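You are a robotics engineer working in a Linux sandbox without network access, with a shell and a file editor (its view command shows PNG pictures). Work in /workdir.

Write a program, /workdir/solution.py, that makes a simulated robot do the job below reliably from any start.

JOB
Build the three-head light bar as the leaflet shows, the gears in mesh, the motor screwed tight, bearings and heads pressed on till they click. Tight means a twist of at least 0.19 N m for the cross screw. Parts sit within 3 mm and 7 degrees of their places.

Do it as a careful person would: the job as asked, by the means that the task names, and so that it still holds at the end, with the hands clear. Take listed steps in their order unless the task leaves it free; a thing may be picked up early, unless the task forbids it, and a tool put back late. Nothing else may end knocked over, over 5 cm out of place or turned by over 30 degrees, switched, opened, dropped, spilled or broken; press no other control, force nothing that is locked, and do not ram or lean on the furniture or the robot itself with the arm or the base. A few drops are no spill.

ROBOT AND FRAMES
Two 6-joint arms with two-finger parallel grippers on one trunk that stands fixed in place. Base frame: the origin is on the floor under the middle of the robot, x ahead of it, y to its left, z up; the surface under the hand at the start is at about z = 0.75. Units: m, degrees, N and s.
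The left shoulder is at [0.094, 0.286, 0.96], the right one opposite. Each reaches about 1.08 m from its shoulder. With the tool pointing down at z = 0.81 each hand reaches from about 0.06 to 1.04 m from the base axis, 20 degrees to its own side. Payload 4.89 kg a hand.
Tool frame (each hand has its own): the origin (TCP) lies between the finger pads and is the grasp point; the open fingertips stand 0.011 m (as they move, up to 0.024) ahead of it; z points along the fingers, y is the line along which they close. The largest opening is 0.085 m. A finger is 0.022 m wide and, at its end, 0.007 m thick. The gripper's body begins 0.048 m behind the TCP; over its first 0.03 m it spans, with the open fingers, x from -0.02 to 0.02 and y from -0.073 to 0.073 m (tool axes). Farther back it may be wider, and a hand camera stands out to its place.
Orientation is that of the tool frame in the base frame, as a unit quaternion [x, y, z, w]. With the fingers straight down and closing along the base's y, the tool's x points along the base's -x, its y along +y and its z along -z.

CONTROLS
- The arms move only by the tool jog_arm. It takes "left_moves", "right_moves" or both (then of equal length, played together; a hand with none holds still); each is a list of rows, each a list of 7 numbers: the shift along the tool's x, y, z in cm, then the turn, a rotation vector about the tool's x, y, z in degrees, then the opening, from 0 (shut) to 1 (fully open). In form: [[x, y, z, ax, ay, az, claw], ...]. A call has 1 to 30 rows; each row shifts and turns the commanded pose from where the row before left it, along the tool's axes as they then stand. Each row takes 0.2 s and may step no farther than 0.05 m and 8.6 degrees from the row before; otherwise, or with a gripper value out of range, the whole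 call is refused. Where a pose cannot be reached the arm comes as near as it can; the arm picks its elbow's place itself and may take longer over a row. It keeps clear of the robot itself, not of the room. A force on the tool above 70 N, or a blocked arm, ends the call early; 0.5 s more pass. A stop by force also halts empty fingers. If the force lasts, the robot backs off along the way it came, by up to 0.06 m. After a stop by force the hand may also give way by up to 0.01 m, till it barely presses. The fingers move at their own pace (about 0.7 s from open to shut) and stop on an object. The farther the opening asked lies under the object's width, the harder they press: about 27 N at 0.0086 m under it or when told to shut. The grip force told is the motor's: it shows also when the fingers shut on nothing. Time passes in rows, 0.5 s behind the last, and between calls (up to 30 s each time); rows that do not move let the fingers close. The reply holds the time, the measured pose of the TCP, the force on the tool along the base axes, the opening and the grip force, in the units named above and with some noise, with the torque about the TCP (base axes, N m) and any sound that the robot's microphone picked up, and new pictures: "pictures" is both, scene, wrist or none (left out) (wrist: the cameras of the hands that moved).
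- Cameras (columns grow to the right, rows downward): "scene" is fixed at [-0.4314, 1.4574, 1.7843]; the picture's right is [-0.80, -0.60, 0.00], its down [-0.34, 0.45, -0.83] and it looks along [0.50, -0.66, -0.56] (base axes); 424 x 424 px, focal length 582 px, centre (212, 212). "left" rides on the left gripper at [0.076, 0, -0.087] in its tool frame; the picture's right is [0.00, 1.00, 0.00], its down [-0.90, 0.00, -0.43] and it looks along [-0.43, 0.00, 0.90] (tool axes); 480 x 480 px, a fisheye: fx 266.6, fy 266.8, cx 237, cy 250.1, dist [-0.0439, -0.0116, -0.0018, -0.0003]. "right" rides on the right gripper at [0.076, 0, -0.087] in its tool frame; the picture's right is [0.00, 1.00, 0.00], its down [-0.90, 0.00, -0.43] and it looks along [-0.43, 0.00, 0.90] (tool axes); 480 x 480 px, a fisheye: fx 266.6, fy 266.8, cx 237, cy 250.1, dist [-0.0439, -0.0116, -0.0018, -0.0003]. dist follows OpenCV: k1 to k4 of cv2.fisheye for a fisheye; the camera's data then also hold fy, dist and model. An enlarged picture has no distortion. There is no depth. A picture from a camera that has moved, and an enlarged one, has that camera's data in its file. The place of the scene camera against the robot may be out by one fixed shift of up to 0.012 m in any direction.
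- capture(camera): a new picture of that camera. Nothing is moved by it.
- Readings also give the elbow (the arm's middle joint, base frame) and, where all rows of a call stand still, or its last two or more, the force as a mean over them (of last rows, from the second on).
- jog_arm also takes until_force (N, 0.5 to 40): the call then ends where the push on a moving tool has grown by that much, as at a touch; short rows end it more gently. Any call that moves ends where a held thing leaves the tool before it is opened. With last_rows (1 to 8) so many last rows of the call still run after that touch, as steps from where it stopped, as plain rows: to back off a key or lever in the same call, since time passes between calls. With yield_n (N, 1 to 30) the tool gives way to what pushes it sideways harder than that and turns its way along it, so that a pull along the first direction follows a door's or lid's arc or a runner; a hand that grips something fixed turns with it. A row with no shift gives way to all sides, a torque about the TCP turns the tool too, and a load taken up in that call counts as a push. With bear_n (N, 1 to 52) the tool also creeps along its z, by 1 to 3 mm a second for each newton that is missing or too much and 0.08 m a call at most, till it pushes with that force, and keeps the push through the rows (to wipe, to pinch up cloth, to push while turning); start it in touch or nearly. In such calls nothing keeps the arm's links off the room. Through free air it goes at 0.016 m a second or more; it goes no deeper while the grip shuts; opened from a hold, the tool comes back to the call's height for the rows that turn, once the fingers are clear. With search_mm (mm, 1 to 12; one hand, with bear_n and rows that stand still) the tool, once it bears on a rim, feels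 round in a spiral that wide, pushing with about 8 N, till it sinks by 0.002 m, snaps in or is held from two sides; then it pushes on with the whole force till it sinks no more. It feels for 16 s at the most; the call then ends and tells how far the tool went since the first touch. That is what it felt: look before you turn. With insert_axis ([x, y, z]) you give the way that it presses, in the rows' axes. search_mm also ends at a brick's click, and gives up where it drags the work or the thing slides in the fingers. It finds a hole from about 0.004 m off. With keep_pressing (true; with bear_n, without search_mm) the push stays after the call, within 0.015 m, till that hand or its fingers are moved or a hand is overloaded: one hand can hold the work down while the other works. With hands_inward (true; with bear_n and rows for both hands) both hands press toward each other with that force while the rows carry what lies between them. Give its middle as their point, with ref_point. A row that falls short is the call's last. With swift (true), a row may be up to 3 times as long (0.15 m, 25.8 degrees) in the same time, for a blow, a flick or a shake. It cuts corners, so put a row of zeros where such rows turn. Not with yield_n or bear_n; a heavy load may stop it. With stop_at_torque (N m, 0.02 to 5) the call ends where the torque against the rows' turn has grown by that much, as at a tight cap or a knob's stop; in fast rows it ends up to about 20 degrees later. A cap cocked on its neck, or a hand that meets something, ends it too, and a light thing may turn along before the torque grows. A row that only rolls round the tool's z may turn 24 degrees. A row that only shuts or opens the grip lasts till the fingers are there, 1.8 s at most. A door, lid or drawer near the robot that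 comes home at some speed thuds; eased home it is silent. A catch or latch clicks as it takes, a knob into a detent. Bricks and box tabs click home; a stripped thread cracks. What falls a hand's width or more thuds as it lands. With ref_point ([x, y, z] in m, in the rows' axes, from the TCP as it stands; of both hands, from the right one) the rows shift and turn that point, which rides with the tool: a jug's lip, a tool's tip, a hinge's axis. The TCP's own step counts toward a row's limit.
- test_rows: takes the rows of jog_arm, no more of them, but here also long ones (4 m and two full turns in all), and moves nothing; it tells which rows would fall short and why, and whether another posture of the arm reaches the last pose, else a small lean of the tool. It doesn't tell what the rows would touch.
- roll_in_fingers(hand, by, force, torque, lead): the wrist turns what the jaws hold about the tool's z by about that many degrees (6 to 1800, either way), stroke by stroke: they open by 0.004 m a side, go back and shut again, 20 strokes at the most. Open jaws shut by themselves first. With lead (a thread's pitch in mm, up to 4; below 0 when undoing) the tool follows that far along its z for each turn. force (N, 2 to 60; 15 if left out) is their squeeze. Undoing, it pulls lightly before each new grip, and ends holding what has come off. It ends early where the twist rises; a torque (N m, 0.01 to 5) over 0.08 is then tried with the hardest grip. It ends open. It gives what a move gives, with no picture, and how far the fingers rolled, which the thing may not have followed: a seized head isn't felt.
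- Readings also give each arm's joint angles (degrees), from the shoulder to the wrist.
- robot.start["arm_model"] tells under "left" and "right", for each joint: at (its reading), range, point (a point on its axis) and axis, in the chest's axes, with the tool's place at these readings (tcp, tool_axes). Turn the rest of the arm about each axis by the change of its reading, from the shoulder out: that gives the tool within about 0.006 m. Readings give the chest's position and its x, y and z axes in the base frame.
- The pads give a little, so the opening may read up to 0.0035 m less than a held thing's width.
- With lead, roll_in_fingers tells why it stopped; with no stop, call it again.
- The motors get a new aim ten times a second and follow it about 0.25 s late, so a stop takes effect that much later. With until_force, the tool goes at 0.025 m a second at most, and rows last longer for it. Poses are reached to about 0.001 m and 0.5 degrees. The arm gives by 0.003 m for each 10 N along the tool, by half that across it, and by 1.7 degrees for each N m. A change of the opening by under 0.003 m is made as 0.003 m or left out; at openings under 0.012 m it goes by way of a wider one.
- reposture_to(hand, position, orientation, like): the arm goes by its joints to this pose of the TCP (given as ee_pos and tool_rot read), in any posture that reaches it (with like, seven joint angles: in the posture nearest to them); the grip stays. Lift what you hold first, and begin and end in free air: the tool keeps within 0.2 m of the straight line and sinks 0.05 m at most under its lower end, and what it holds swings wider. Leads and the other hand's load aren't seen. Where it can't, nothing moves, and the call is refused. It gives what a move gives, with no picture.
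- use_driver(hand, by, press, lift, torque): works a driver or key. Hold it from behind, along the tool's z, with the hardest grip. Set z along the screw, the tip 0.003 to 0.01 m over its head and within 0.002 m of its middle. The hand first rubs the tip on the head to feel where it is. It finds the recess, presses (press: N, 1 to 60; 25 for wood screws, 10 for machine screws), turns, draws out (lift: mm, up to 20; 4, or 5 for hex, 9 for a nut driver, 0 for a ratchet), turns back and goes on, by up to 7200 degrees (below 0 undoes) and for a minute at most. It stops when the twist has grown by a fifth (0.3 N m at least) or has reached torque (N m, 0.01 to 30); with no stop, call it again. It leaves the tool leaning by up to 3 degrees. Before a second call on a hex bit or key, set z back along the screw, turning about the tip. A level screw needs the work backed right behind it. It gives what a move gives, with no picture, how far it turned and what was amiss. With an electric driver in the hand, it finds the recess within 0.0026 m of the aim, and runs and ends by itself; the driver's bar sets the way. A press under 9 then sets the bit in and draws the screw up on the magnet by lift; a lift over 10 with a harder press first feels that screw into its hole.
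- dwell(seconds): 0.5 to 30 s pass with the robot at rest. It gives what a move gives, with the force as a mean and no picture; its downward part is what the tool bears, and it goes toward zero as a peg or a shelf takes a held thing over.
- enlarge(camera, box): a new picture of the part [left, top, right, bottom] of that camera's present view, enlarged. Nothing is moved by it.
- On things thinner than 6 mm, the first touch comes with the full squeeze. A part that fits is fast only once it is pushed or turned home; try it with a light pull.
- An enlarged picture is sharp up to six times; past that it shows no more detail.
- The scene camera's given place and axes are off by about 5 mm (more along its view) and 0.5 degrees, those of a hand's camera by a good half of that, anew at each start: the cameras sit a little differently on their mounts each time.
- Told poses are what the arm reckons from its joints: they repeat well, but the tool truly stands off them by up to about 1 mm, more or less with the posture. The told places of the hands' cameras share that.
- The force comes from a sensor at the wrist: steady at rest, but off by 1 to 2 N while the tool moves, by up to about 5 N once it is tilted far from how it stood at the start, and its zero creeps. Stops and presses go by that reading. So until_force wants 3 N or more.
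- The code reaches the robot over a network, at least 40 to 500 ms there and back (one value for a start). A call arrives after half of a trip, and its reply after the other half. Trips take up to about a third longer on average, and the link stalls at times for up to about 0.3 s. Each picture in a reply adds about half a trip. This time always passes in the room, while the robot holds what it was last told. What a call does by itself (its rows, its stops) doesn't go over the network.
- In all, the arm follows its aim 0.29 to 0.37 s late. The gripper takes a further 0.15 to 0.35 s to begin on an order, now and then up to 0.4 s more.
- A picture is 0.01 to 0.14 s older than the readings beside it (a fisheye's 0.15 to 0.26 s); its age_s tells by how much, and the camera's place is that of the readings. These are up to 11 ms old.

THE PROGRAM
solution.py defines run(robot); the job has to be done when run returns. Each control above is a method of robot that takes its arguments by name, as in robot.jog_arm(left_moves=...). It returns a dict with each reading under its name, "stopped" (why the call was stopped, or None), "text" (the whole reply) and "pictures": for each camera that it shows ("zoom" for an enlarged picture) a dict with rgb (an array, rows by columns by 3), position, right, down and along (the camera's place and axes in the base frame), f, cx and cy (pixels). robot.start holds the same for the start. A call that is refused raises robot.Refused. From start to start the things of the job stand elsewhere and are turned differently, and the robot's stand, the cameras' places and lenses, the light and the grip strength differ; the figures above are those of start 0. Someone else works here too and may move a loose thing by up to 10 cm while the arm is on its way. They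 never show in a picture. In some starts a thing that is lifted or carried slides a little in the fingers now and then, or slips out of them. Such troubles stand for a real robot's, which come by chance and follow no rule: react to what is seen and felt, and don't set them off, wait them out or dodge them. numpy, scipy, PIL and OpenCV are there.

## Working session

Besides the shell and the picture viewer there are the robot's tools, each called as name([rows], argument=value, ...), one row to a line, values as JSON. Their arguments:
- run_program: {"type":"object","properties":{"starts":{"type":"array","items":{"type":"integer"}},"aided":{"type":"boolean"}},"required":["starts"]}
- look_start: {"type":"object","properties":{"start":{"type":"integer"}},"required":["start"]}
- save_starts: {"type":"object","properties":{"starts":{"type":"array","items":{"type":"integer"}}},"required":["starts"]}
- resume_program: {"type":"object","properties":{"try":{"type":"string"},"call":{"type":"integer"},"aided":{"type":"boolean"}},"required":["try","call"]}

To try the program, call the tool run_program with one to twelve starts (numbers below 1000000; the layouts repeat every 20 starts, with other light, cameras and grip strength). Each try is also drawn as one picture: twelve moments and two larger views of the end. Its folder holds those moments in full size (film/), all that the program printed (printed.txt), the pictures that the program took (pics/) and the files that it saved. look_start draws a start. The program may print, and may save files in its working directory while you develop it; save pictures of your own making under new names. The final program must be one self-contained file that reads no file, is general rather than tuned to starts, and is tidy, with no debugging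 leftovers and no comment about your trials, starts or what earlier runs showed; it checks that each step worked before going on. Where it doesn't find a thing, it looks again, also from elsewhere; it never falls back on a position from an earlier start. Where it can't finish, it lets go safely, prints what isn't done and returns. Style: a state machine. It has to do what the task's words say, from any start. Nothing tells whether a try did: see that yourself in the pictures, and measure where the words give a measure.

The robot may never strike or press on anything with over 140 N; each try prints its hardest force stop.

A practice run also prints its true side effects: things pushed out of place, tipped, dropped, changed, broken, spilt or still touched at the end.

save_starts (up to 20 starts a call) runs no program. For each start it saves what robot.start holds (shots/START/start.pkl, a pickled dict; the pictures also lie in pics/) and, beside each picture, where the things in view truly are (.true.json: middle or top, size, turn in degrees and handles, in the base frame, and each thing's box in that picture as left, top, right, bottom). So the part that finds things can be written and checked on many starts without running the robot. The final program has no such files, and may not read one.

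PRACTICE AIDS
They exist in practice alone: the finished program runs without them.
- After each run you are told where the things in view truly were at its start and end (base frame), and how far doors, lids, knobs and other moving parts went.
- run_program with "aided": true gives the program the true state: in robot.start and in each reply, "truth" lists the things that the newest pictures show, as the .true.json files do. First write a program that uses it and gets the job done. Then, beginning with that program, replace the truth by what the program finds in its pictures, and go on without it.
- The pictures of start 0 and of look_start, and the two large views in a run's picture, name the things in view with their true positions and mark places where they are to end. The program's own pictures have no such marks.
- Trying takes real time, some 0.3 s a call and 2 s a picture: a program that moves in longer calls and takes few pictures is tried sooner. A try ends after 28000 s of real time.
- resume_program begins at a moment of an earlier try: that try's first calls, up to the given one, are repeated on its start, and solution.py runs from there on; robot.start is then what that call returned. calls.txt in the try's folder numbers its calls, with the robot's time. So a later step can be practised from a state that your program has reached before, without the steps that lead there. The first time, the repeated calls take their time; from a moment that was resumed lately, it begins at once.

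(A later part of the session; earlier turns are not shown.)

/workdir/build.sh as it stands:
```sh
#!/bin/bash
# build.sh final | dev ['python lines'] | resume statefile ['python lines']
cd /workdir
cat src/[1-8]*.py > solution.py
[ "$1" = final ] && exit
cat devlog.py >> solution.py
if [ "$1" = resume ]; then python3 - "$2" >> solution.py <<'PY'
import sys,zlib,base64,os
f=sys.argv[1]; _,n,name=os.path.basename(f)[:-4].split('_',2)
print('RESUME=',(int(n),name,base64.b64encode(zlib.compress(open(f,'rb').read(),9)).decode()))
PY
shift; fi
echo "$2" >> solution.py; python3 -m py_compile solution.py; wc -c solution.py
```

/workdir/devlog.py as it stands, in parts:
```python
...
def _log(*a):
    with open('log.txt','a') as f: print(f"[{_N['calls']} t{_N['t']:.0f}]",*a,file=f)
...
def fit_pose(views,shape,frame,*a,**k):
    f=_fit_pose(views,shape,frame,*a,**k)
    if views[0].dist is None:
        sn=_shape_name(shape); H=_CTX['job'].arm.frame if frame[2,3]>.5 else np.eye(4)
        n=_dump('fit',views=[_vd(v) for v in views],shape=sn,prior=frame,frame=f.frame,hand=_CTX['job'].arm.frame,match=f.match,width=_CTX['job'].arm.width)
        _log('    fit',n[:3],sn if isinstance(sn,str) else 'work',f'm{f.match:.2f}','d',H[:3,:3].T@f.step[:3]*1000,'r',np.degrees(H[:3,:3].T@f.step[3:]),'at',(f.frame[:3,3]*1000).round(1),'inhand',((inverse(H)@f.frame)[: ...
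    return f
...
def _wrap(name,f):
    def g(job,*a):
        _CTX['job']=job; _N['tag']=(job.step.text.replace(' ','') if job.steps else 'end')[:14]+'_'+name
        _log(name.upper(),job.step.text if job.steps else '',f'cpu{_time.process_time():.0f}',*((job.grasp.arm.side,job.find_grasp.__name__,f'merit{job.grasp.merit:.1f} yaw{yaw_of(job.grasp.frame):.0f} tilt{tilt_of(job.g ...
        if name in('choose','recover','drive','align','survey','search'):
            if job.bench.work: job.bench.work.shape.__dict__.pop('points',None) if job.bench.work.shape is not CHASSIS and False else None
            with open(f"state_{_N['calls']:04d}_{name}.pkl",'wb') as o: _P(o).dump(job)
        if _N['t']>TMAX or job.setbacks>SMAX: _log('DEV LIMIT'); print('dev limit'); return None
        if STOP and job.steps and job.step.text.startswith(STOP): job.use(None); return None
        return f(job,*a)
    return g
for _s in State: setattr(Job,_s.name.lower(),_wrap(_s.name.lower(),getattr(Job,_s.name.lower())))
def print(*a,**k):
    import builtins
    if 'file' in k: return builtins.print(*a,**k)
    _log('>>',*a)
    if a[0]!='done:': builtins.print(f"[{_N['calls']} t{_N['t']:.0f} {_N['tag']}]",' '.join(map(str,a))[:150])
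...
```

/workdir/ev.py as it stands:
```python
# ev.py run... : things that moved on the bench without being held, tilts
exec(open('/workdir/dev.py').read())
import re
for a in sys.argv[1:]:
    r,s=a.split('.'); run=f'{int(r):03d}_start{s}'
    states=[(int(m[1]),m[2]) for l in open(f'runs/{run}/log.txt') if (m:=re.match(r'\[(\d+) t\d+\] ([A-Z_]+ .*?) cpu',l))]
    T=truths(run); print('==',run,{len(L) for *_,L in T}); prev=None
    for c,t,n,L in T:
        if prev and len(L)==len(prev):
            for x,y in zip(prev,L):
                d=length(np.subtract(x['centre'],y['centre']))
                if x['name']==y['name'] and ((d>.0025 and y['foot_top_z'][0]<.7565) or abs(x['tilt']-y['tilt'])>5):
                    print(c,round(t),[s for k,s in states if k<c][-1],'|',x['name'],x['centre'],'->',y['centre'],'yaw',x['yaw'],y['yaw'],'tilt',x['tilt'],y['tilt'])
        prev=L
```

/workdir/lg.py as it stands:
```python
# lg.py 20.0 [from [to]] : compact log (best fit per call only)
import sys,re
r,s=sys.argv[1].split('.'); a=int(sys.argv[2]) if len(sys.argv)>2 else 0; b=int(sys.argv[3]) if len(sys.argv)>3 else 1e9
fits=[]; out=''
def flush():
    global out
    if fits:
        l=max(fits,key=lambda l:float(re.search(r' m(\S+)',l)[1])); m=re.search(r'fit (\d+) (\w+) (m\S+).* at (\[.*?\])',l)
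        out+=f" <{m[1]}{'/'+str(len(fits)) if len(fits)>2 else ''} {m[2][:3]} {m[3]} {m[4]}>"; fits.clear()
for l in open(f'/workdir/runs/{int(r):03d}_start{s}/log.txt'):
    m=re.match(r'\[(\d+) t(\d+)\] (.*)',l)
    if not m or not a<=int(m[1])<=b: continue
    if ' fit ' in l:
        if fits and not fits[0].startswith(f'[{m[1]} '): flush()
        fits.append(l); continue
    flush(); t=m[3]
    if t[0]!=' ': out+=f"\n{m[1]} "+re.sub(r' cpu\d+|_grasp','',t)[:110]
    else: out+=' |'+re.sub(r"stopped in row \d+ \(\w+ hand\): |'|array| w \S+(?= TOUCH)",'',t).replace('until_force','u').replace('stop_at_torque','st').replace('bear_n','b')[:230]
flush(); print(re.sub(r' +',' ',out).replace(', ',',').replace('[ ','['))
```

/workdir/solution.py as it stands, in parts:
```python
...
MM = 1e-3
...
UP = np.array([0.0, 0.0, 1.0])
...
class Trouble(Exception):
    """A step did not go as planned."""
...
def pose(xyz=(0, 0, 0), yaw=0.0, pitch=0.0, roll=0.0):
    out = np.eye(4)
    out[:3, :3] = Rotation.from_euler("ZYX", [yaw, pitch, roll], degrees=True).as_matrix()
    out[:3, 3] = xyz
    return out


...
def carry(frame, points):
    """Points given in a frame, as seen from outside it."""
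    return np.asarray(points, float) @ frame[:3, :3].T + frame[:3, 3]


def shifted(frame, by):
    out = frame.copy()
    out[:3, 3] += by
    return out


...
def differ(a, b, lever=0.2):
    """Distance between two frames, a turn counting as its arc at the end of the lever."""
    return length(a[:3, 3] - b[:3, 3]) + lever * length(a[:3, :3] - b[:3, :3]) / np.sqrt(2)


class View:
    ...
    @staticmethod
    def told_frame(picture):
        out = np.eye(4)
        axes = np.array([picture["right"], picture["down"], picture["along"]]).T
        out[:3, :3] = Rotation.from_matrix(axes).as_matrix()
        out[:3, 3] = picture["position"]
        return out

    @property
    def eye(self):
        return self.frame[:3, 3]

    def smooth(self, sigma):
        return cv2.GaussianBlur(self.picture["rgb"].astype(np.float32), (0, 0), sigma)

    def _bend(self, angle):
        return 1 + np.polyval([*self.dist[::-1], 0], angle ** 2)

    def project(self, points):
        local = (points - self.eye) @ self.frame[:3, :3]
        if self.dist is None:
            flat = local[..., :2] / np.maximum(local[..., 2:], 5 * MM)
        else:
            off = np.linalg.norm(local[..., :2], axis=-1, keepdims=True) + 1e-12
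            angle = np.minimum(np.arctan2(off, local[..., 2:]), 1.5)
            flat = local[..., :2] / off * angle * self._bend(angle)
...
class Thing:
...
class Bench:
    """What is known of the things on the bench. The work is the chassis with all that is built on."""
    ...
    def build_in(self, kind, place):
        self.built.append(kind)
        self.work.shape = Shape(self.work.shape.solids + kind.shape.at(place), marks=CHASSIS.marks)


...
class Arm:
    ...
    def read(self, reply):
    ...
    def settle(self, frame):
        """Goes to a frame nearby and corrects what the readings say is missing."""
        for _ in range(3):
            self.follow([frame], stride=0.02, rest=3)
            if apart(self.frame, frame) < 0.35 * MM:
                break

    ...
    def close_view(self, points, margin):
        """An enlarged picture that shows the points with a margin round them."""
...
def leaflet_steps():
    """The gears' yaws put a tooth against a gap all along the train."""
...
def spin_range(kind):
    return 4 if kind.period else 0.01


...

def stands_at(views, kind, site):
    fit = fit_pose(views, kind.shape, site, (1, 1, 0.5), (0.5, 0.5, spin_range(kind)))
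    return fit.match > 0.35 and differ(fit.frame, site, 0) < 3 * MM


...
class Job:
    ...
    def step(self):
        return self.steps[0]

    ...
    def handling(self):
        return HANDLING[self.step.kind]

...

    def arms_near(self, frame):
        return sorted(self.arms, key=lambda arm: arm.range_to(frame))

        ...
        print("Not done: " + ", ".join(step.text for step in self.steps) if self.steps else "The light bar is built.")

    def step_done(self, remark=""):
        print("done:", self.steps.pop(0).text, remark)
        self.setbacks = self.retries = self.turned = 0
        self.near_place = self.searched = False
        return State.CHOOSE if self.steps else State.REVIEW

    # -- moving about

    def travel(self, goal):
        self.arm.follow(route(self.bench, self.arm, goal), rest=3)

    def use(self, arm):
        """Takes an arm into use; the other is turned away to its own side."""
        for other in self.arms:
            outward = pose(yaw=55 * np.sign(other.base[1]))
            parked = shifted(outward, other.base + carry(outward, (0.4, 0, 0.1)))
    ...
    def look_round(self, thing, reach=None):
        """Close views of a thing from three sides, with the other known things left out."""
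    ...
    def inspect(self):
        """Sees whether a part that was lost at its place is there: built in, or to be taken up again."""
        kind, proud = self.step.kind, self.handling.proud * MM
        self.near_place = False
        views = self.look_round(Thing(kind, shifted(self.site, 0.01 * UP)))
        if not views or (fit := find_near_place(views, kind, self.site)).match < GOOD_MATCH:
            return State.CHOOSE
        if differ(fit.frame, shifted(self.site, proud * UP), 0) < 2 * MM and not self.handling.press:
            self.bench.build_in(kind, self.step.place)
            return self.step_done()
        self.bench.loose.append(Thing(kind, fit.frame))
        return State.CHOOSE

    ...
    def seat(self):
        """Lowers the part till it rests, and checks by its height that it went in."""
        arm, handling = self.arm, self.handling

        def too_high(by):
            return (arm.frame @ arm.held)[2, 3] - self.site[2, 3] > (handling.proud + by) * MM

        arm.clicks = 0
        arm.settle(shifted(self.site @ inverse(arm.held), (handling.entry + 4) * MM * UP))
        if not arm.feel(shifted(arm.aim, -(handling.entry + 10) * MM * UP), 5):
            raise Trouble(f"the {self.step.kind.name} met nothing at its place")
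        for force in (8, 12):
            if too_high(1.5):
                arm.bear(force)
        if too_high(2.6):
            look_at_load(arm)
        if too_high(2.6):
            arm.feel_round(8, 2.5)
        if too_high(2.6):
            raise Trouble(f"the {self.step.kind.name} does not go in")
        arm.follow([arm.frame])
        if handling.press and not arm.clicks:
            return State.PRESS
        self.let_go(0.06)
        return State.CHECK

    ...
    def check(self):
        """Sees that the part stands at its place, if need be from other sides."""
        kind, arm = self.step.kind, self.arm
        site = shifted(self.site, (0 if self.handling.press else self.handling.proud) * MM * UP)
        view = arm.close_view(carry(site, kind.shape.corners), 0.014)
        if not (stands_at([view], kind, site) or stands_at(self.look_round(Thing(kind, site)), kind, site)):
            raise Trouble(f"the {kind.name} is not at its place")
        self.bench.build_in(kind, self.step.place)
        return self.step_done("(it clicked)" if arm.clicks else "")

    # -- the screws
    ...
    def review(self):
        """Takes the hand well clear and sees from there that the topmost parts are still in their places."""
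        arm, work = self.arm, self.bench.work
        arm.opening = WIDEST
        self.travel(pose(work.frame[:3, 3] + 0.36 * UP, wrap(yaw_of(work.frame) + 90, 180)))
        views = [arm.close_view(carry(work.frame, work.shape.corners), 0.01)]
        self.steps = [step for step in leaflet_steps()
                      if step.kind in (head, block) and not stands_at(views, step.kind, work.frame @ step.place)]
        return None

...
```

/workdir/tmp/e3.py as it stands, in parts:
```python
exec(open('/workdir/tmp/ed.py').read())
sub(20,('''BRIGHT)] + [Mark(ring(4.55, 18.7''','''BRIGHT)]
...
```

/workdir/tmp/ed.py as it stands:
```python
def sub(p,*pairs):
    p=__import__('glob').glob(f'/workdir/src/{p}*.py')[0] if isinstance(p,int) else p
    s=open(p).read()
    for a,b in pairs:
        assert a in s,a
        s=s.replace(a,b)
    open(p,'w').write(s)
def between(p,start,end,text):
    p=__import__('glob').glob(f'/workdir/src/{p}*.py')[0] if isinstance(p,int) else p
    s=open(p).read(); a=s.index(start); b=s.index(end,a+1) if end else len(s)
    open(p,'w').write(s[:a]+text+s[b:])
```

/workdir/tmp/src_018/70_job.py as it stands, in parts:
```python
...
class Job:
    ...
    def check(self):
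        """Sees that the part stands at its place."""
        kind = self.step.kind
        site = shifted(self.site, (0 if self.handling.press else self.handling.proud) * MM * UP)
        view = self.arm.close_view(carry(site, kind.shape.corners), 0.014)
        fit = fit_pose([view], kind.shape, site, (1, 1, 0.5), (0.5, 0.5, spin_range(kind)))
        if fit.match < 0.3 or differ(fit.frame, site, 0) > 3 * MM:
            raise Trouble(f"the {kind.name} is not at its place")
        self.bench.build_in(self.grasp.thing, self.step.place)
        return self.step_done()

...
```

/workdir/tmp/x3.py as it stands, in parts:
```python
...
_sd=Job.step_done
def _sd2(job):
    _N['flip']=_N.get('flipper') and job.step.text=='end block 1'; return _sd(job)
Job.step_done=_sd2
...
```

```bash
cd /workdir && cat > tmp/e4.py <<'E'
exec(open('/workdir/tmp/ed.py').read())
sub(70,('''    def arms_near(self, frame):''','''    @property
    def end_site(self):
        """Where the part is once its step is done."""
        return shifted(self.site, (0 if self.handling.press else self.handling.proud) * MM * UP)

    @property
    def clicked(self):
        return any(arm.clicks for arm in self.arms)

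    def arms_near(self, frame):'''),
('''        self.near_place = self.searched = False
''','''        self.near_place = self.searched = False
        for arm in self.arms:
            arm.clicks = 0
'''),
('''    # -- moving about
''','''    def part_done(self):
        self.bench.build_in(self.step.kind, self.step.place)
        return self.step_done("(it clicked)" if self.clicked else "")

    # -- moving about
'''),
('''        kind, proud = self.step.kind, self.handling.proud * MM
''','''        kind = self.step.kind
'''),
('''        if differ(fit.frame, shifted(self.site, proud * UP), 0) < 2 * MM and not self.handling.press:
            self.bench.build_in(kind, self.step.place)
            return self.step_done()
''','''        if differ(fit.frame, self.end_site, 0) < 2 * MM and (self.clicked or kind not in (bearing, head)):
            return self.part_done()
'''),
('''        arm.clicks = 0
        arm.settle(shifted(self.site @''','''        arm.settle(shifted(self.site @'''),
('''        kind, arm = self.step.kind, self.arm
        site = shifted(self.site, (0 if self.handling.press else self.handling.proud) * MM * UP)
        view = arm.close_view(carry(site, kind.shape.corners), 0.014)
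        if not (stands_at([view], kind, site) or stands_at(self.look_round(Thing(kind, site)), kind, site)):
            raise Trouble(f"the {kind.name} is not at its place")
        self.bench.build_in(kind, self.step.place)
        return self.step_done("(it clicked)" if arm.clicks else "")
''','''        part = Thing(self.step.kind, self.end_site)
        view = self.arm.close_view(carry(part.frame, part.shape.corners), 0.014)
        if not (shows([view], part) or self.clicked or shows(self.look_round(part), part)):
            raise Trouble(f"the {part.kind.name} is not at its place")
        return self.part_done()
'''),
('''def stands_at(views, kind, site):
    fit = fit_pose(views, kind.shape, site, (1, 1, 0.5), (0.5, 0.5, spin_range(kind)))
    return fit.match > 0.35 and differ(fit.frame, site, 0) < 3 * MM
''','''def shows(views, thing):
    """Whether the views show the thing where it should be."""
    fit = fit_pose(views, thing.shape, thing.frame, (1, 1, 0.5), (0.5, 0.5, spin_range(thing.kind)))
    return fit.match > 0.35 and differ(fit.frame, thing.frame, 0) < 3 * MM
'''),
('not stands_at(views, step.kind, work.frame @ step.place)]','not shows(views, Thing(step.kind, work.frame @ step.place))]'))
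sub('devlog.py',('''        return f(job,*a)
''','''        try: return f(job,*a)
        except (Trouble,job.robot.Refused): raise
        except Exception: import traceback; _log(traceback.format_exc()); print('BUG',traceback.format_exc()[-140:]); return None
'''))
sub('tmp/x3.py',('def _sd2(job):','def _sd2(job,*a):'),('_sd(job)','_sd(job,*a)'))
E
python3 tmp/e4.py; awk 'length>120 {print FILENAME": "$0}' src/*.py; ./build.sh dev "$(cat tmp/x3.py)
PLANS={(0.5572,0.2724):([(spindle,80,0,.005)],['bearing 1','spindle 1'])}"; python3 - <<'E'
import os; os.chdir('/workdir/tmp')
exec(open('/workdir/solution.py').read())
j=Job.__new__(Job); j.steps=leaflet_steps(); j.arms=[]; j.bench=Bench.__new__(Bench); j.bench.built=[]; j.bench.work=Thing(chassis,pose()); r=j.part_done(); import builtins; builtins.print(r,j.end_site[:3,3])
E
```

```text
103350 solution.py
State.CHOOSE [0.02 0.   0.03]
```

run_program(starts=[28,29,30,31,32,33,34,5], aided=true)

```text
start 28: the program ran to its end; ended at 1463 s after 644 calls; force stops 0; side effects: none; picture: runs/023_start28/film.png
truly, at the start (base frame, m): short bar chassis middle [0.595, 0.25, 0.783], turned -90.0 degrees; geared spindle middle [0.754, 0.346, 0.785], turned 53.0 degrees; geared spindle middle [0.565, 0.695, 0.785], turned -97.0 degrees; geared spindle middle [0.804, 0.559, 0.785], turned 5.0 degrees; idler gear middle [0.622, 0.601, 0.76], turned 137.0 degrees; motor sleeve middle [0.644, 0.478, 0.763], turned 28.0 degrees; end block middle [0.787, 0.091, 0.768], turned -32.0 degrees; idler gear middle [0.481, 0.343, 0.76], turned 1.0 degrees; motor sleeve middle [0.505, 0.253, 0.763], turned -7.0 degrees; end block middle [0.448, 0.195, 0.768], turned 72.0 degrees; drive motor middle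 [0.522, 0.507, 0.772], turned -17.0 degrees; ball bearing middle [0.429, 0.582, 0.756], turned -120.0 degrees; beam head middle [0.505, -0.111, 0.77], turned -85.0 degrees; ball bearing middle [0.715, 0.195, 0.756], turned 173.0 degrees; beam head middle [0.554, -0.002, 0.77], turned 73.0 degrees; ball bearing middle [0.705, 0.705, 0.756], turned 160.0 degrees
truly, at the end (base frame, m): short bar chassis middle [0.595, 0.25, 0.783], turned -90.0 degrees; geared spindle middle [0.595, 0.129, 0.82], turned 57.0 degrees; geared spindle middle [0.595, 0.336, 0.82], turned -90.0 degrees; geared spindle middle [0.595, 0.232, 0.82], turned -9.0 degrees; idler gear middle [0.595, 0.18, 0.805], turned 150.0 degrees; motor sleeve middle [0.632, 0.38, 0.796], turned 27.0 degrees; end block middle [0.595, 0.077, 0.776], turned -90.0 degrees; idler gear middle [0.595, 0.284, 0.805], turned 70.0 degrees; motor sleeve middle [0.558, 0.38, 0.796], turned -96.0 degrees; end block middle [0.594, 0.424, 0.776], turned 90.0 degrees; drive motor middle [0.595, 0.38, 0.817], turned -90.0 degrees; beam head middle [0.595, 0.336, 0.865], turned -65.0 degrees; beam head middle [0.595, 0.129, 0.865], turned 73.0 degrees; beam head middle [0.595, 0.232, 0.865], turned -104.0 degrees; cross screw middle [0.558, 0.38, 0.809], turned 159.0 degrees; cross screw middle [0.632, 0.38, 0.809], turned -132.0 degrees
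[644 t1462 end_review] Not done: end block 1

start 29: the program ran to its end; ended at 1262 s after 631 calls; force stops 0; side effects: none; picture: runs/023_start29/film.png
truly, at the start (base frame, m): short bar chassis middle [0.495, 0.138, 0.783], turned -90.0 degrees; geared spindle middle [0.383, 0.584, 0.785], turned 92.0 degrees; geared spindle middle [0.753, 0.405, 0.785], turned -3.0 degrees; geared spindle middle [0.654, 0.24, 0.785], turned -169.0 degrees; idler gear middle [0.347, 0.056, 0.76], turned 57.0 degrees; motor sleeve middle [0.611, 0.064, 0.763], turned -98.0 degrees; end block middle [0.414, -0.034, 0.768], turned 178.0 degrees; idler gear middle [0.372, 0.238, 0.76], turned 33.0 degrees; motor sleeve middle [0.635, 0.168, 0.763], turned 71.0 degrees; end block middle [0.682, 0.013, 0.768], turned 162.0 degrees; drive motor middle [0.359, 0.457, 0.772], turned -145.0 degrees; ball bearing middle [0.754, 0.488, 0.756], turned -121.0 degrees; beam head middle [0.517, -0.095, 0.77], turned 3.0 degrees; ball bearing middle [0.708, 0.565, 0.756], turned -30.0 degrees; beam head middle [0.512, -0.263, 0.77], turned -167.0 degrees; ball bearing middle [0.441, 0.381, 0.756], turned -73.0 degrees
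truly, at the end (base frame, m): short bar chassis middle [0.495, 0.138, 0.783], turned -90.0 degrees; geared spindle middle [0.495, 0.119, 0.82], turned 90.0 degrees; geared spindle middle [0.495, 0.223, 0.82], turned -8.0 degrees; geared spindle middle [0.495, 0.016, 0.82], turned -172.0 degrees; idler gear middle [0.495, 0.068, 0.805], turned 50.0 degrees; motor sleeve middle [0.457, 0.267, 0.796], turned 2.0 degrees; end block middle [0.495, -0.036, 0.776], turned -90.0 degrees; idler gear middle [0.495, 0.171, 0.805], turned -50.0 degrees; motor sleeve middle [0.532, 0.267, 0.796], turned 72.0 degrees; end block middle [0.494, 0.311, 0.776], turned 90.0 degrees; drive motor middle [0.495, 0.267, 0.817], turned 90.0 degrees; beam head middle [0.495, 0.119, 0.865], turned 3.0 degrees; beam head middle [0.495, 0.223, 0.865], turned -147.0 degrees; beam head middle [0.495, 0.016, 0.865], turned -24.0 degrees; cross screw middle [0.532, 0.267, 0.809], turned -117.0 degrees; cross screw middle [0.458, 0.267, 0.809], turned -98.0 degrees
[631 t1261 end_review] The light bar is built.

start 30: the program ran to its end; ended at 1400 s after 651 calls; force stops 0; side effects: none; picture: runs/023_start30/film.png
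truly, at the start (base frame, m): short bar chassis middle [0.488, 0.163, 0.783], turned -87.0 degrees; geared spindle middle [0.423, 0.568, 0.785], turned -93.0 degrees; geared spindle middle [0.793, 0.4, 0.785], turned -144.0 degrees; geared spindle middle [0.519, 0.532, 0.785], turned -144.0 degrees; idler gear middle [0.482, 0.439, 0.76], turned 108.0 degrees; motor sleeve middle [0.398, 0.076, 0.763], turned -7.0 degrees; end block middle [0.674, 0.278, 0.768], turned 132.0 degrees; idler gear middle [0.337, 0.208, 0.76], turned 116.0 degrees; motor sleeve middle [0.579, 0.278, 0.763], turned -99.0 degrees; end block middle [0.632, 0.15, 0.768], turned -58.0 degrees; drive motor middle [0.352, 0.447, 0.772], turned 92.0 degrees; ball bearing middle [0.691, 0.423, 0.756], turned -50.0 degrees; beam head middle [0.652, 0.067, 0.77], turned 165.0 degrees; ball bearing middle [0.684, 0.371, 0.756], turned -107.0 degrees; beam head middle [0.426, -0.233, 0.77], turned 20.0 degrees; ball bearing middle [0.596, 0.614, 0.756], turned 139.0 degrees
truly, at the end (base frame, m): short bar chassis middle [0.488, 0.163, 0.783], turned -87.0 degrees; geared spindle middle [0.489, 0.145, 0.82], turned -104.0 degrees; geared spindle middle [0.494, 0.042, 0.82], turned -136.0 degrees; geared spindle middle [0.485, 0.249, 0.82], turned -137.0 degrees; idler gear middle [0.492, 0.094, 0.805], turned 112.0 degrees; motor sleeve middle [0.445, 0.291, 0.796], turned 85.0 degrees; end block middle [0.48, 0.337, 0.776], turned 93.0 degrees; idler gear middle [0.487, 0.197, 0.805], turned 33.0 degrees; motor sleeve middle [0.519, 0.294, 0.796], turned -98.0 degrees; end block middle [0.496, -0.01, 0.776], turned -88.0 degrees; drive motor middle [0.482, 0.292, 0.817], turned -87.0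 degrees; beam head middle [0.485, 0.249, 0.865], turned 48.0 degrees; beam head middle [0.489, 0.145, 0.865], turned 23.0 degrees; beam head middle [0.494, 0.042, 0.865], turned -7.0 degrees; cross screw middle [0.519, 0.294, 0.809], turned -164.0 degrees; cross screw middle [0.445, 0.291, 0.809], turned 38.0 degrees
[651 t1400 end_review] The light bar is built.

start 31: the program ran to its end; ended at 1360 s after 638 calls; force stops 0; side effects: none; picture: runs/023_start31/film.png
truly, at the start (base frame, m): short bar chassis middle [0.545, 0.05, 0.783], turned -90.0 degrees; geared spindle middle [0.504, 0.322, 0.785], turned 158.0 degrees; geared spindle middle [0.502, 0.461, 0.785], turned 102.0 degrees; geared spindle middle [0.631, 0.293, 0.791], turned -52.0 degrees; idler gear middle [0.656, 0.098, 0.76], turned -71.0 degrees; motor sleeve middle [0.456, 0.002, 0.763], turned -105.0 degrees; end block middle [0.725, 0.069, 0.768], turned -173.0 degrees; idler gear middle [0.43, 0.095, 0.76], turned 83.0 degrees; motor sleeve middle [0.44, -0.209, 0.763], turned -4.0 degrees; end block middle [0.664, -0.092, 0.768], turned -152.0 degrees; drive motor middle [0.378, 0.188, 0.772], turned -161.0 degrees; ball bearing middle [0.791, 0.365, 0.756], turned -13.0 degrees; beam head middle [0.574, -0.328, 0.77], turned -171.0 degrees; ball bearing middle [0.739, 0.205, 0.756], turned -102.0 degrees; beam head middle [0.505, -0.242, 0.77], turned 65.0 degrees; ball bearing middle [0.777, 0.288, 0.756], turned -12.0 degrees
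truly, at the end (base frame, m): short bar chassis middle [0.545, 0.05, 0.783], turned -90.0 degrees; geared spindle middle [0.545, -0.071, 0.82], turned -155.0 degrees; geared spindle middle [0.545, 0.033, 0.82], turned 106.0 degrees; geared spindle middle [0.545, 0.135, 0.82], turned -57.0 degrees; idler gear middle [0.545, 0.084, 0.805], turned -50.0 degrees; end block middle [0.545, 0.224, 0.776], turned 90.0 degrees; idler gear middle [0.545, -0.019, 0.805], turned 50.0 degrees; motor sleeve middle [0.508, 0.179, 0.796], turned -65.0 degrees; end block middle [0.545, -0.123, 0.776], turned -90.0 degrees; drive motor middle [0.545, 0.179, 0.817], turned 90.0 degrees; beam head middle [0.545, 0.032, 0.865], turned -112.0 degrees; beam head middle [0.545, 0.135, 0.865], turned 5.0 degrees; beam head middle [0.545, -0.071, 0.865], turned 114.0 degrees; cross screw middle [0.582, 0.18, 0.809], turned 21.0 degrees; cross screw middle [0.508, 0.18, 0.809], turned -138.0 degrees; cross screwdriver middle [0.697, -0.233, 0.851], turned 61.0 degrees
[638 t1360 end_review] The light bar is built.

start 32: the program ran to its end; ended at 1972 s after 885 calls; force stops 0; side effects: none; picture: runs/023_start32/film.png
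truly, at the start (base frame, m): short bar chassis middle [0.592, 0.19, 0.783], turned -94.0 degrees; geared spindle middle [0.884, 0.461, 0.785], turned -27.0 degrees; geared spindle middle [0.687, 0.539, 0.791], turned -67.0 degrees; geared spindle middle [0.773, 0.44, 0.785], turned -69.0 degrees; idler gear middle [0.589, 0.446, 0.76], turned -92.0 degrees; motor sleeve middle [0.43, 0.4, 0.763], turned -86.0 degrees; end block middle [0.777, 0.305, 0.768], turned -58.0 degrees; idler gear middle [0.451, 0.3, 0.76], turned 131.0 degrees; motor sleeve middle [0.684, -0.032, 0.763], turned -83.0 degrees; end block middle [0.754, 0.14, 0.768], turned -2.0 degrees; drive motor middle [0.502, 0.473, 0.772], turned 166.0 degrees; ball bearing middle [0.493, 0.135, 0.756], turned -173.0 degrees; beam head middle [0.81, 0.181, 0.77], turned -85.0 degrees; ball bearing middle [0.526, 0.585, 0.756], turned -100.0 degrees; beam head middle [0.626, -0.184, 0.77], turned 112.0 degrees; ball bearing middle [0.579, 0.666, 0.756], turned -12.0 degrees
truly, at the end (base frame, m): short bar chassis middle [0.592, 0.19, 0.783], turned -94.0 degrees; geared spindle middle [0.584, 0.069, 0.82], turned -12.0 degrees; geared spindle middle [0.591, 0.172, 0.82], turned -62.0 degrees; geared spindle middle [0.598, 0.275, 0.82], turned -78.0 degrees; idler gear middle [0.588, 0.121, 0.805], turned -94.0 degrees; motor sleeve middle [0.565, 0.322, 0.796], turned -170.0 degrees; end block middle [0.605, 0.363, 0.776], turned -94.0 degrees; idler gear middle [0.595, 0.224, 0.805], turned -154.0 degrees; end block middle [0.579, 0.017, 0.776], turned -95.0 degrees; drive motor middle [0.602, 0.319, 0.817], turned 86.0 degrees; beam head middle [0.583, 0.069, 0.865], turned -90.0 degrees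; beam head middle [0.598, 0.275, 0.865], turned 58.0 degrees; beam head middle [0.591, 0.172, 0.865], turned 139.0 degrees; cross screw middle [0.565, 0.322, 0.809], turned 32.0 degrees; cross screw middle [0.639, 0.317, 0.809], turned 92.0 degrees; cross screwdriver middle [0.765, -0.008, 0.851], turned -70.0 degrees
[66 t173 bearing1_align] align: the left arm stopped: stopped in row 8 (left hand): the held thing left the tool; the commanded pose is now the measured one
[161 t367 bearing3_align] align: the left arm stopped: stopped in row 18 (left hand): the held thing left the tool; the commanded pose is now the measured one
[259 t623 bearing3_fetch] fetch: the left arm stopped: stopped in row 3 (left hand): the held thing left the tool; the commanded pose is now the measured one
[530 t1194 screw1tight_choose] choose: no driver is in sight
[885 t1972 end_review] The light bar is built.

start 33: the program ran to its end; ended at 1384 s after 667 calls; force stops 0; side effects: none; picture: runs/023_start33/film.png
truly, at the start (base frame, m): short bar chassis middle [0.462, 0.119, 0.783], turned -91.0 degrees; geared spindle middle [0.726, 0.563, 0.785], turned 70.0 degrees; geared spindle middle [0.534, 0.397, 0.785], turned -93.0 degrees; geared spindle middle [0.588, 0.653, 0.785], turned -32.0 degrees; idler gear middle [0.346, 0.244, 0.76], turned 83.0 degrees; motor sleeve middle [0.344, 0.356, 0.763], turned -1.0 degrees; end block middle [0.633, 0.28, 0.768], turned 144.0 degrees; idler gear middle [0.402, 0.546, 0.76], turned -7.0 degrees; motor sleeve middle [0.643, 0.009, 0.763], turned 69.0 degrees; end block middle [0.593, 0.149, 0.768], turned 14.0 degrees; drive motor middle [0.335, 0.506, 0.772], turned 177.0 degrees; ball bearing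 middle [0.682, 0.475, 0.756], turned -80.0 degrees; beam head middle [0.385, -0.222, 0.77], turned -166.0 degrees; ball bearing middle [0.397, 0.61, 0.756], turned -118.0 degrees; beam head middle [0.436, -0.126, 0.77], turned 126.0 degrees; ball bearing middle [0.537, 0.471, 0.756], turned -170.0 degrees
truly, at the end (base frame, m): short bar chassis middle [0.462, 0.119, 0.783], turned -91.0 degrees; geared spindle middle [0.462, 0.101, 0.82], turned 56.0 degrees; geared spindle middle [0.46, -0.003, 0.82], turned -91.0 degrees; geared spindle middle [0.464, 0.204, 0.82], turned -26.0 degrees; idler gear middle [0.462, 0.153, 0.805], turned 169.0 degrees; motor sleeve middle [0.427, 0.249, 0.796], turned -81.0 degrees; end block middle [0.465, 0.293, 0.776], turned 89.0 degrees; idler gear middle [0.461, 0.049, 0.805], turned -11.0 degrees; motor sleeve middle [0.501, 0.248, 0.796], turned 70.0 degrees; end block middle [0.459, -0.054, 0.776], turned 89.0 degrees; drive motor middle [0.464, 0.248, 0.817], turned 89.0 degrees; beam head middle [0.462, 0.101, 0.865], turned -167.0 degrees; beam head middle [0.464, 0.204, 0.865], turned 135.0 degrees; beam head middle [0.46, -0.003, 0.865], turned 37.0 degrees; cross screw middle [0.428, 0.249, 0.809], turned 105.0 degrees; cross screw middle [0.502, 0.248, 0.809], turned 8.0 degrees
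[667 t1383 end_review] The light bar is built.

start 34: the program ran to its end; ended at 1390 s after 689 calls; force stops 0; side effects: none; picture: runs/023_start34/film.png
truly, at the start (base frame, m): short bar chassis middle [0.545, 0.2, 0.783], turned -90.0 degrees; geared spindle middle [0.45, 0.682, 0.785], turned 59.0 degrees; geared spindle middle [0.758, 0.431, 0.785], turned -89.0 degrees; geared spindle middle [0.66, 0.428, 0.791], turned -40.0 degrees; idler gear middle [0.363, 0.362, 0.76], turned -81.0 degrees; motor sleeve middle [0.462, 0.276, 0.763], turned 9.0 degrees; end block middle [0.69, 0.243, 0.768], turned 121.0 degrees; idler gear middle [0.442, 0.343, 0.76], turned 27.0 degrees; motor sleeve middle [0.445, -0.168, 0.763], turned -40.0 degrees; end block middle [0.684, 0.31, 0.768], turned -90.0 degrees; drive motor middle [0.506, 0.548, 0.772], turned 86.0 degrees; ball bearing middle [0.417, 0.51, 0.756], turned -59.0 degrees; beam head middle [0.572, -0.18, 0.77], turned 33.0 degrees; ball bearing middle [0.73, 0.624, 0.756], turned -94.0 degrees; beam head middle [0.428, -0.106, 0.77], turned -144.0 degrees; ball bearing middle [0.485, 0.468, 0.756], turned -126.0 degrees
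truly, at the end (base frame, m): short bar chassis middle [0.545, 0.2, 0.783], turned -90.0 degrees; geared spindle middle [0.545, 0.079, 0.82], turned 41.0 degrees; geared spindle middle [0.545, 0.182, 0.82], turned -90.0 degrees; geared spindle middle [0.545, 0.285, 0.82], turned -41.0 degrees; idler gear middle [0.545, 0.131, 0.805], turned -89.0 degrees; motor sleeve middle [0.581, 0.329, 0.796], turned 11.0 degrees; end block middle [0.545, 0.374, 0.776], turned 90.0 degrees; idler gear middle [0.545, 0.234, 0.805], turned -50.0 degrees; motor sleeve middle [0.507, 0.329, 0.796], turned 50.0 degrees; end block middle [0.545, 0.027, 0.776], turned 90.0 degrees; drive motor middle [0.544, 0.329, 0.817], turned -90.0 degrees; beam head middle [0.545, 0.182, 0.865], turned 33.0 degrees; beam head middle [0.545, 0.285, 0.865], turned -144.0 degrees; beam head middle [0.545, 0.079, 0.865], turned 162.0 degrees; cross screw middle [0.582, 0.33, 0.809], turned -43.0 degrees; cross screw middle [0.508, 0.329, 0.809], turned -17.0 degrees
[272 t520 motor1_fetch] fetch: the fingers missed the motor
[689 t1390 end_review] The light bar is built.

start 5: the program ran to its end; ended at 524 s after 186 calls; force stops 0; side effects: none; picture: runs/023_start5/film.png
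truly, at the start (base frame, m): short bar chassis middle [0.484, 0.097, 0.783], turned -88.0 degrees; geared spindle middle [0.515, 0.379, 0.785], turned 112.0 degrees; geared spindle middle [0.377, 0.487, 0.785], turned 5.0 degrees; geared spindle middle [0.491, 0.504, 0.785], turned 26.0 degrees; idler gear middle [0.357, 0.268, 0.76], turned 22.0 degrees; motor sleeve middle [0.578, 0.054, 0.763], turned -115.0 degrees; end block middle [0.683, 0.195, 0.768], turned 69.0 degrees; idler gear middle [0.369, 0.158, 0.76], turned -78.0 degrees; motor sleeve middle [0.319, -0.023, 0.763], turned 97.0 degrees; end block middle [0.372, 0.053, 0.768], turned -8.0 degrees; drive motor middle [0.398, 0.387, 0.772], turned -2.0 degrees; ball bearing middle [0.694, 0.335, 0.756], turned 48.0 degrees; beam head middle [0.366, -0.19, 0.77], turned 14.0 degrees; ball bearing middle [0.59, -0.001, 0.756], turned -117.0 degrees; beam head middle [0.607, -0.319, 0.77], turned -52.0 degrees; ball bearing middle [0.702, 0.443, 0.756], turned 111.0 degrees
truly, at the end (base frame, m): short bar chassis middle [0.484, 0.097, 0.783], turned -88.0 degrees; geared spindle middle [0.481, 0.182, 0.82], turned 60.0 degrees; geared spindle middle [0.599, 0.582, 0.771], turned 162.0 degrees; geared spindle middle [0.491, 0.504, 0.785], turned 26.0 degrees; idler gear middle [0.357, 0.268, 0.76], turned 22.0 degrees; motor sleeve middle [0.578, 0.054, 0.763], turned -115.0 degrees; end block middle [0.683, 0.195, 0.768], turned 69.0 degrees; idler gear middle [0.369, 0.158, 0.76], turned -78.0 degrees; motor sleeve middle [0.319, -0.023, 0.763], turned 97.0 degrees; end block middle [0.372, 0.053, 0.768], turned -8.0 degrees; drive motor middle [0.398, 0.387, 0.772], turned -2.0 degrees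; ball bearing middle [0.481, 0.182, 0.789], turned -9.0 degrees; beam head middle [0.366, -0.19, 0.77], turned 14.0 degrees; ball bearing middle [0.59, -0.001, 0.756], turned -117.0 degrees; beam head middle [0.607, -0.319, 0.77], turned -52.0 degrees; ball bearing middle [0.702, 0.443, 0.756], turned 111.0 degrees
[186 t524 end_review] Not done: head 1, head 2, head 3, end block 1, end block 2
```

```bash
cd /workdir; cp -r src tmp/src_023; python3 ev.py 23.28 23.29 23.30 23.31 23.32 23.33 23.34 | cut -c1-170; for s in 28 29 30 31 32 33 34; do grep -A5 REVIEW runs/023_start$s/log.txt | grep -o "m0\.[0-9]* d \[[^]]*\]" | tr '\n' ' ' | tr -s ' '; echo; done; python3 lg.py 23.5 | grep "SEARCH\|SURVEY" | cut -c1-250; python3 lg.py 23.32 | grep "SURVEY\|SEARCH\|FETCH bear\|SET_D"| cut -c1-250; grep -h "N m)" runs/023_*/log.txt | grep -o "(.*)" | tr '\n' ' '; grep -c "it clicked" runs/023_*/log.txt | tr '\n' ' '
```

```text
== 023_start28 {16}
== 023_start29 {16}
== 023_start30 {16}
== 023_start31 {16}
== 023_start32 {16}
66 173 ALIGN bearing 1 | ball bearing [0.579, 0.666, 0.786] -> [0.547, 0.628, 0.756] yaw -13.0 76.0 tilt 0 180
161 367 ALIGN bearing 3 | ball bearing [0.525, 0.585, 0.786] -> [0.581, 0.091, 0.792] yaw -100.0 -109.0 tilt 0 13
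223 529 SET_DOWN bearing 3 | ball bearing [0.581, 0.091, 0.822] -> [0.462, 0.171, 0.796] yaw -108.0 159.0 tilt 13 100
224 533 SET_DOWN bearing 3 | ball bearing [0.462, 0.171, 0.796] -> [0.462, 0.171, 0.769] yaw 159.0 160.0 tilt 100 100
226 536 SET_DOWN bearing 3 | ball bearing [0.462, 0.171, 0.769] -> [0.464, 0.17, 0.763] yaw 160.0 180.0 tilt 100 90
246 597 SET_DOWN bearing 3 | ball bearing [0.464, 0.17, 0.792] -> [0.462, 0.177, 0.792] yaw 180.0 -134.0 tilt 90 0
250 605 SET_DOWN bearing 3 | ball bearing [0.462, 0.177, 0.765] -> [0.462, 0.177, 0.756] yaw -134.0 -134.0 tilt 0 0
== 023_start33 {16}
== 023_start34 {16}
268 512 FETCH motor 1 | drive motor [0.506, 0.548, 0.772] -> [0.523, 0.454, 0.772] yaw 86.0 89.0 tilt 0 0
m0.78 d [0.24 1.06 0.09] m0.87 d [0.37 0.62 0.02] m0.69 d [0.33 0.26 0. ] m0.34 d [-0.13 0.39 0.04] m0.50 d [ 0.11 0.39 -0.04] 
m0.79 d [-0.33 0.69 0.04] m0.84 d [-0.1 0.47 -0.02] m0.72 d [-0.36 0.25 -0.05] m0.54 d [-0.09 0.9 0.1 ] m0.42 d [-0.23 0.27 -0.04] 
m0.78 d [0.59 0.88 0.11] m0.84 d [ 0.3 -0.09 0.02] m0.68 d [ 0.42 -0.27 0.06] m0.59 d [0.15 0.51 0.06] m0.53 d [ 0.11 -0.03 0. ] 
m0.76 d [-0.27 0.22 -0. ] m0.83 d [-0.23 0.13 -0.03] m0.69 d [-0.3 -0.38 0.03] m0.55 d [-0.08 0.18 0.02] m0.46 d [-0.17 -0.1 0. ] 
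m0.77 d [0.05 0.8 0.06] m0.86 d [0.37 0.52 0.02] m0.69 d [0.18 0.05 0.02] m0.63 d [0.04 0.69 0.07] m0.53 d [-0.06 -0.08 0. ] 
m0.81 d [-0.01 0.18 0.01] m0.89 d [ 0.06 -0.28 0.01] m0.67 d [ 0.01 -0.64 0.07] m0.64 d [-0.18 -0.05 -0.01] m0.49 d [-0.09 -0.5 0.06] 
m0.74 d [-0.06 0.76 0.06] m0.84 d [ 0.14 0.45 -0. ] m0.69 d [-0.16 0.05 -0.01] m0.64 d [-0.08 0.64 0.06] m0.46 d [ 0.1 0.21 -0.02] 
0 SURVEY bearing 1 | bench 001 22 + 0 clutter [4245,3901] []
67 SURVEY bearing 1 | bench 006 23 + 0 clutter [4277,3973] [(11,([584.,596.])),(27,([608.,575.]))]
129 SEARCH spindle 1 <017/9 SPI m0.30 [575.4 603.1 785.5]> <025/9 SPI m0.08 [600.7 585.4 752.3]> <035/9 SPI m0.06 [429.1 180.2 820.3]> <044/9 SPI m0.09 [429.2 86.6 817.6]> <054/9 SPI m0.08 [433.6 15.4 817.5]>
0 SURVEY bearing 1 | bench 001 21 + 0 clutter [3646,3632] []
56 FETCH bearing 1 left final merit6.0 yaw30 tilt0 <005 BEA m0.99 [579.1 666.3 750.1]> | {u: 6} [579.1 665.9 776.1] F [0.5,-0.2,0.1] w 0.0384
68 SURVEY bearing 1 | bench 006 22 + 0 clutter [3882,2714] []
105 FETCH bearing 1 left final merit6.0 yaw50 tilt0 <007 BEA m0.99 [493.3 135.3 750.2]> | {u: 6} [494. 135.5 776.8] F [0.2,0.2,0.0] w 0.0381
128 FETCH bearing 2 left final merit5.9 yaw10 tilt0 <012 BEA m0.99 [546.9 627.8 750.2]> | {u: 6} [547. 627.8 776.6] F [0.0,0.2,0.6] w 0.0378
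151 FETCH bearing 3 left final merit6.0 yaw0 tilt0 <017 BEA m0.99 [525.6 585.1 750.3]> | {u: 6} [525.1 585.2 777.2] F [0.1,0.0,0.0] w 0.0384
163 SURVEY bearing 3 | bench 018 19 + 2 clutter [3860,2696] []
208 SEARCH bearing 3 <024/5 BEA m0.74 [578.5 105. 796.2]>
215 FETCH bearing 3 right tipping merit-5.2 yaw-78 tilt65 <025 BEA m0.66 [579. 105. 796.2]> | {u: 6} [582.1 85.3 807.7] F [1.1,2.3,0.6] w 0.0381
222 SET_DOWN bearing 3 | {u: 3.5} [462.5 186.4 777. ] F [0.5,-0.6,0.6] w 0.0256 TOUCH
227 FETCH bearing 3 left final merit6.0 yaw50 tilt0 <026 BEA m0.18 [463.4 172.4 750. ]>
231 SEARCH bearing 3 <028/5 BEA m0.95 [463.7 164.2 763.2]>
238 FETCH bearing 3 left tipping merit-3.6 yaw90 tilt45 <032 BEA m0.95 [464.1 164.6 763.2]> | {u: 6} [464.1 179.6 776.7] F [-2.3,1.4,0.0] w 0.0384
245 SET_DOWN bearing 3 | {u: 3.5} [455.3 164.9 774.6] F [0.6,1.3,1.6] w 0.0253 TOUCH
251 FETCH bearing 3 left final merit6.0 yaw60 tilt0 <033 BEA m0.99 [462.3 176.9 750.3]> | {u: 6} [461.8 176.5 777.3] F [0.2,0.6,0.5] w 0.0384 | {} [461.6 176.8 806.9] F [0.3,0.5,-0.3] w 0.0 the held thing left the tool
261 SURVEY bearing 3 | bench 034 19 + 2 clutter [3676,3300] []
298 FETCH bearing 3 left final merit6.0 yaw60 tilt0 <035 BEA m0.99 [462.6 176.9 750.2]> | {u: 6} [463.3 176.9 777.5] F [0.1,0.3,0.9] w 0.0381
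489 SET_DOWN screw 2 | {u: 3.5} [662. -49. 780.5] F [0.8,0.3,1.5] w 0.0109 TOUCH
510 SEARCH screw 1 tight <094/5 DRI m0.04 [609.3 136.1 791.7]> <099/5 DRI m0.03 [489.1 88.1 791.8]> <103/5 DRI m0.07 [490.5 -47.3 791.7]>
531 SURVEY screw 1 tight | bench 106 9 + 13 clutter [3863,2715] []
(0.31 N m) (0.32 N m) (0.28 N m) (0.29 N m) (0.31 N m) (0.29 N m) (0.34 N m) (0.30 N m) (0.31 N m) (0.31 N m) (0.28 N m) (0.28 N m) (0.38 N m) (0.29 N m) runs/023_start28/log.txt:6 runs/023_start29/log.txt:6 runs/023_start30/log.txt:6 runs/023_start31/log.txt:6 runs/023_start32/log.txt:6 runs/023_start33/log.txt:6 runs/023_start34/log.txt:6 runs/023_start5/log.txt:1 
```

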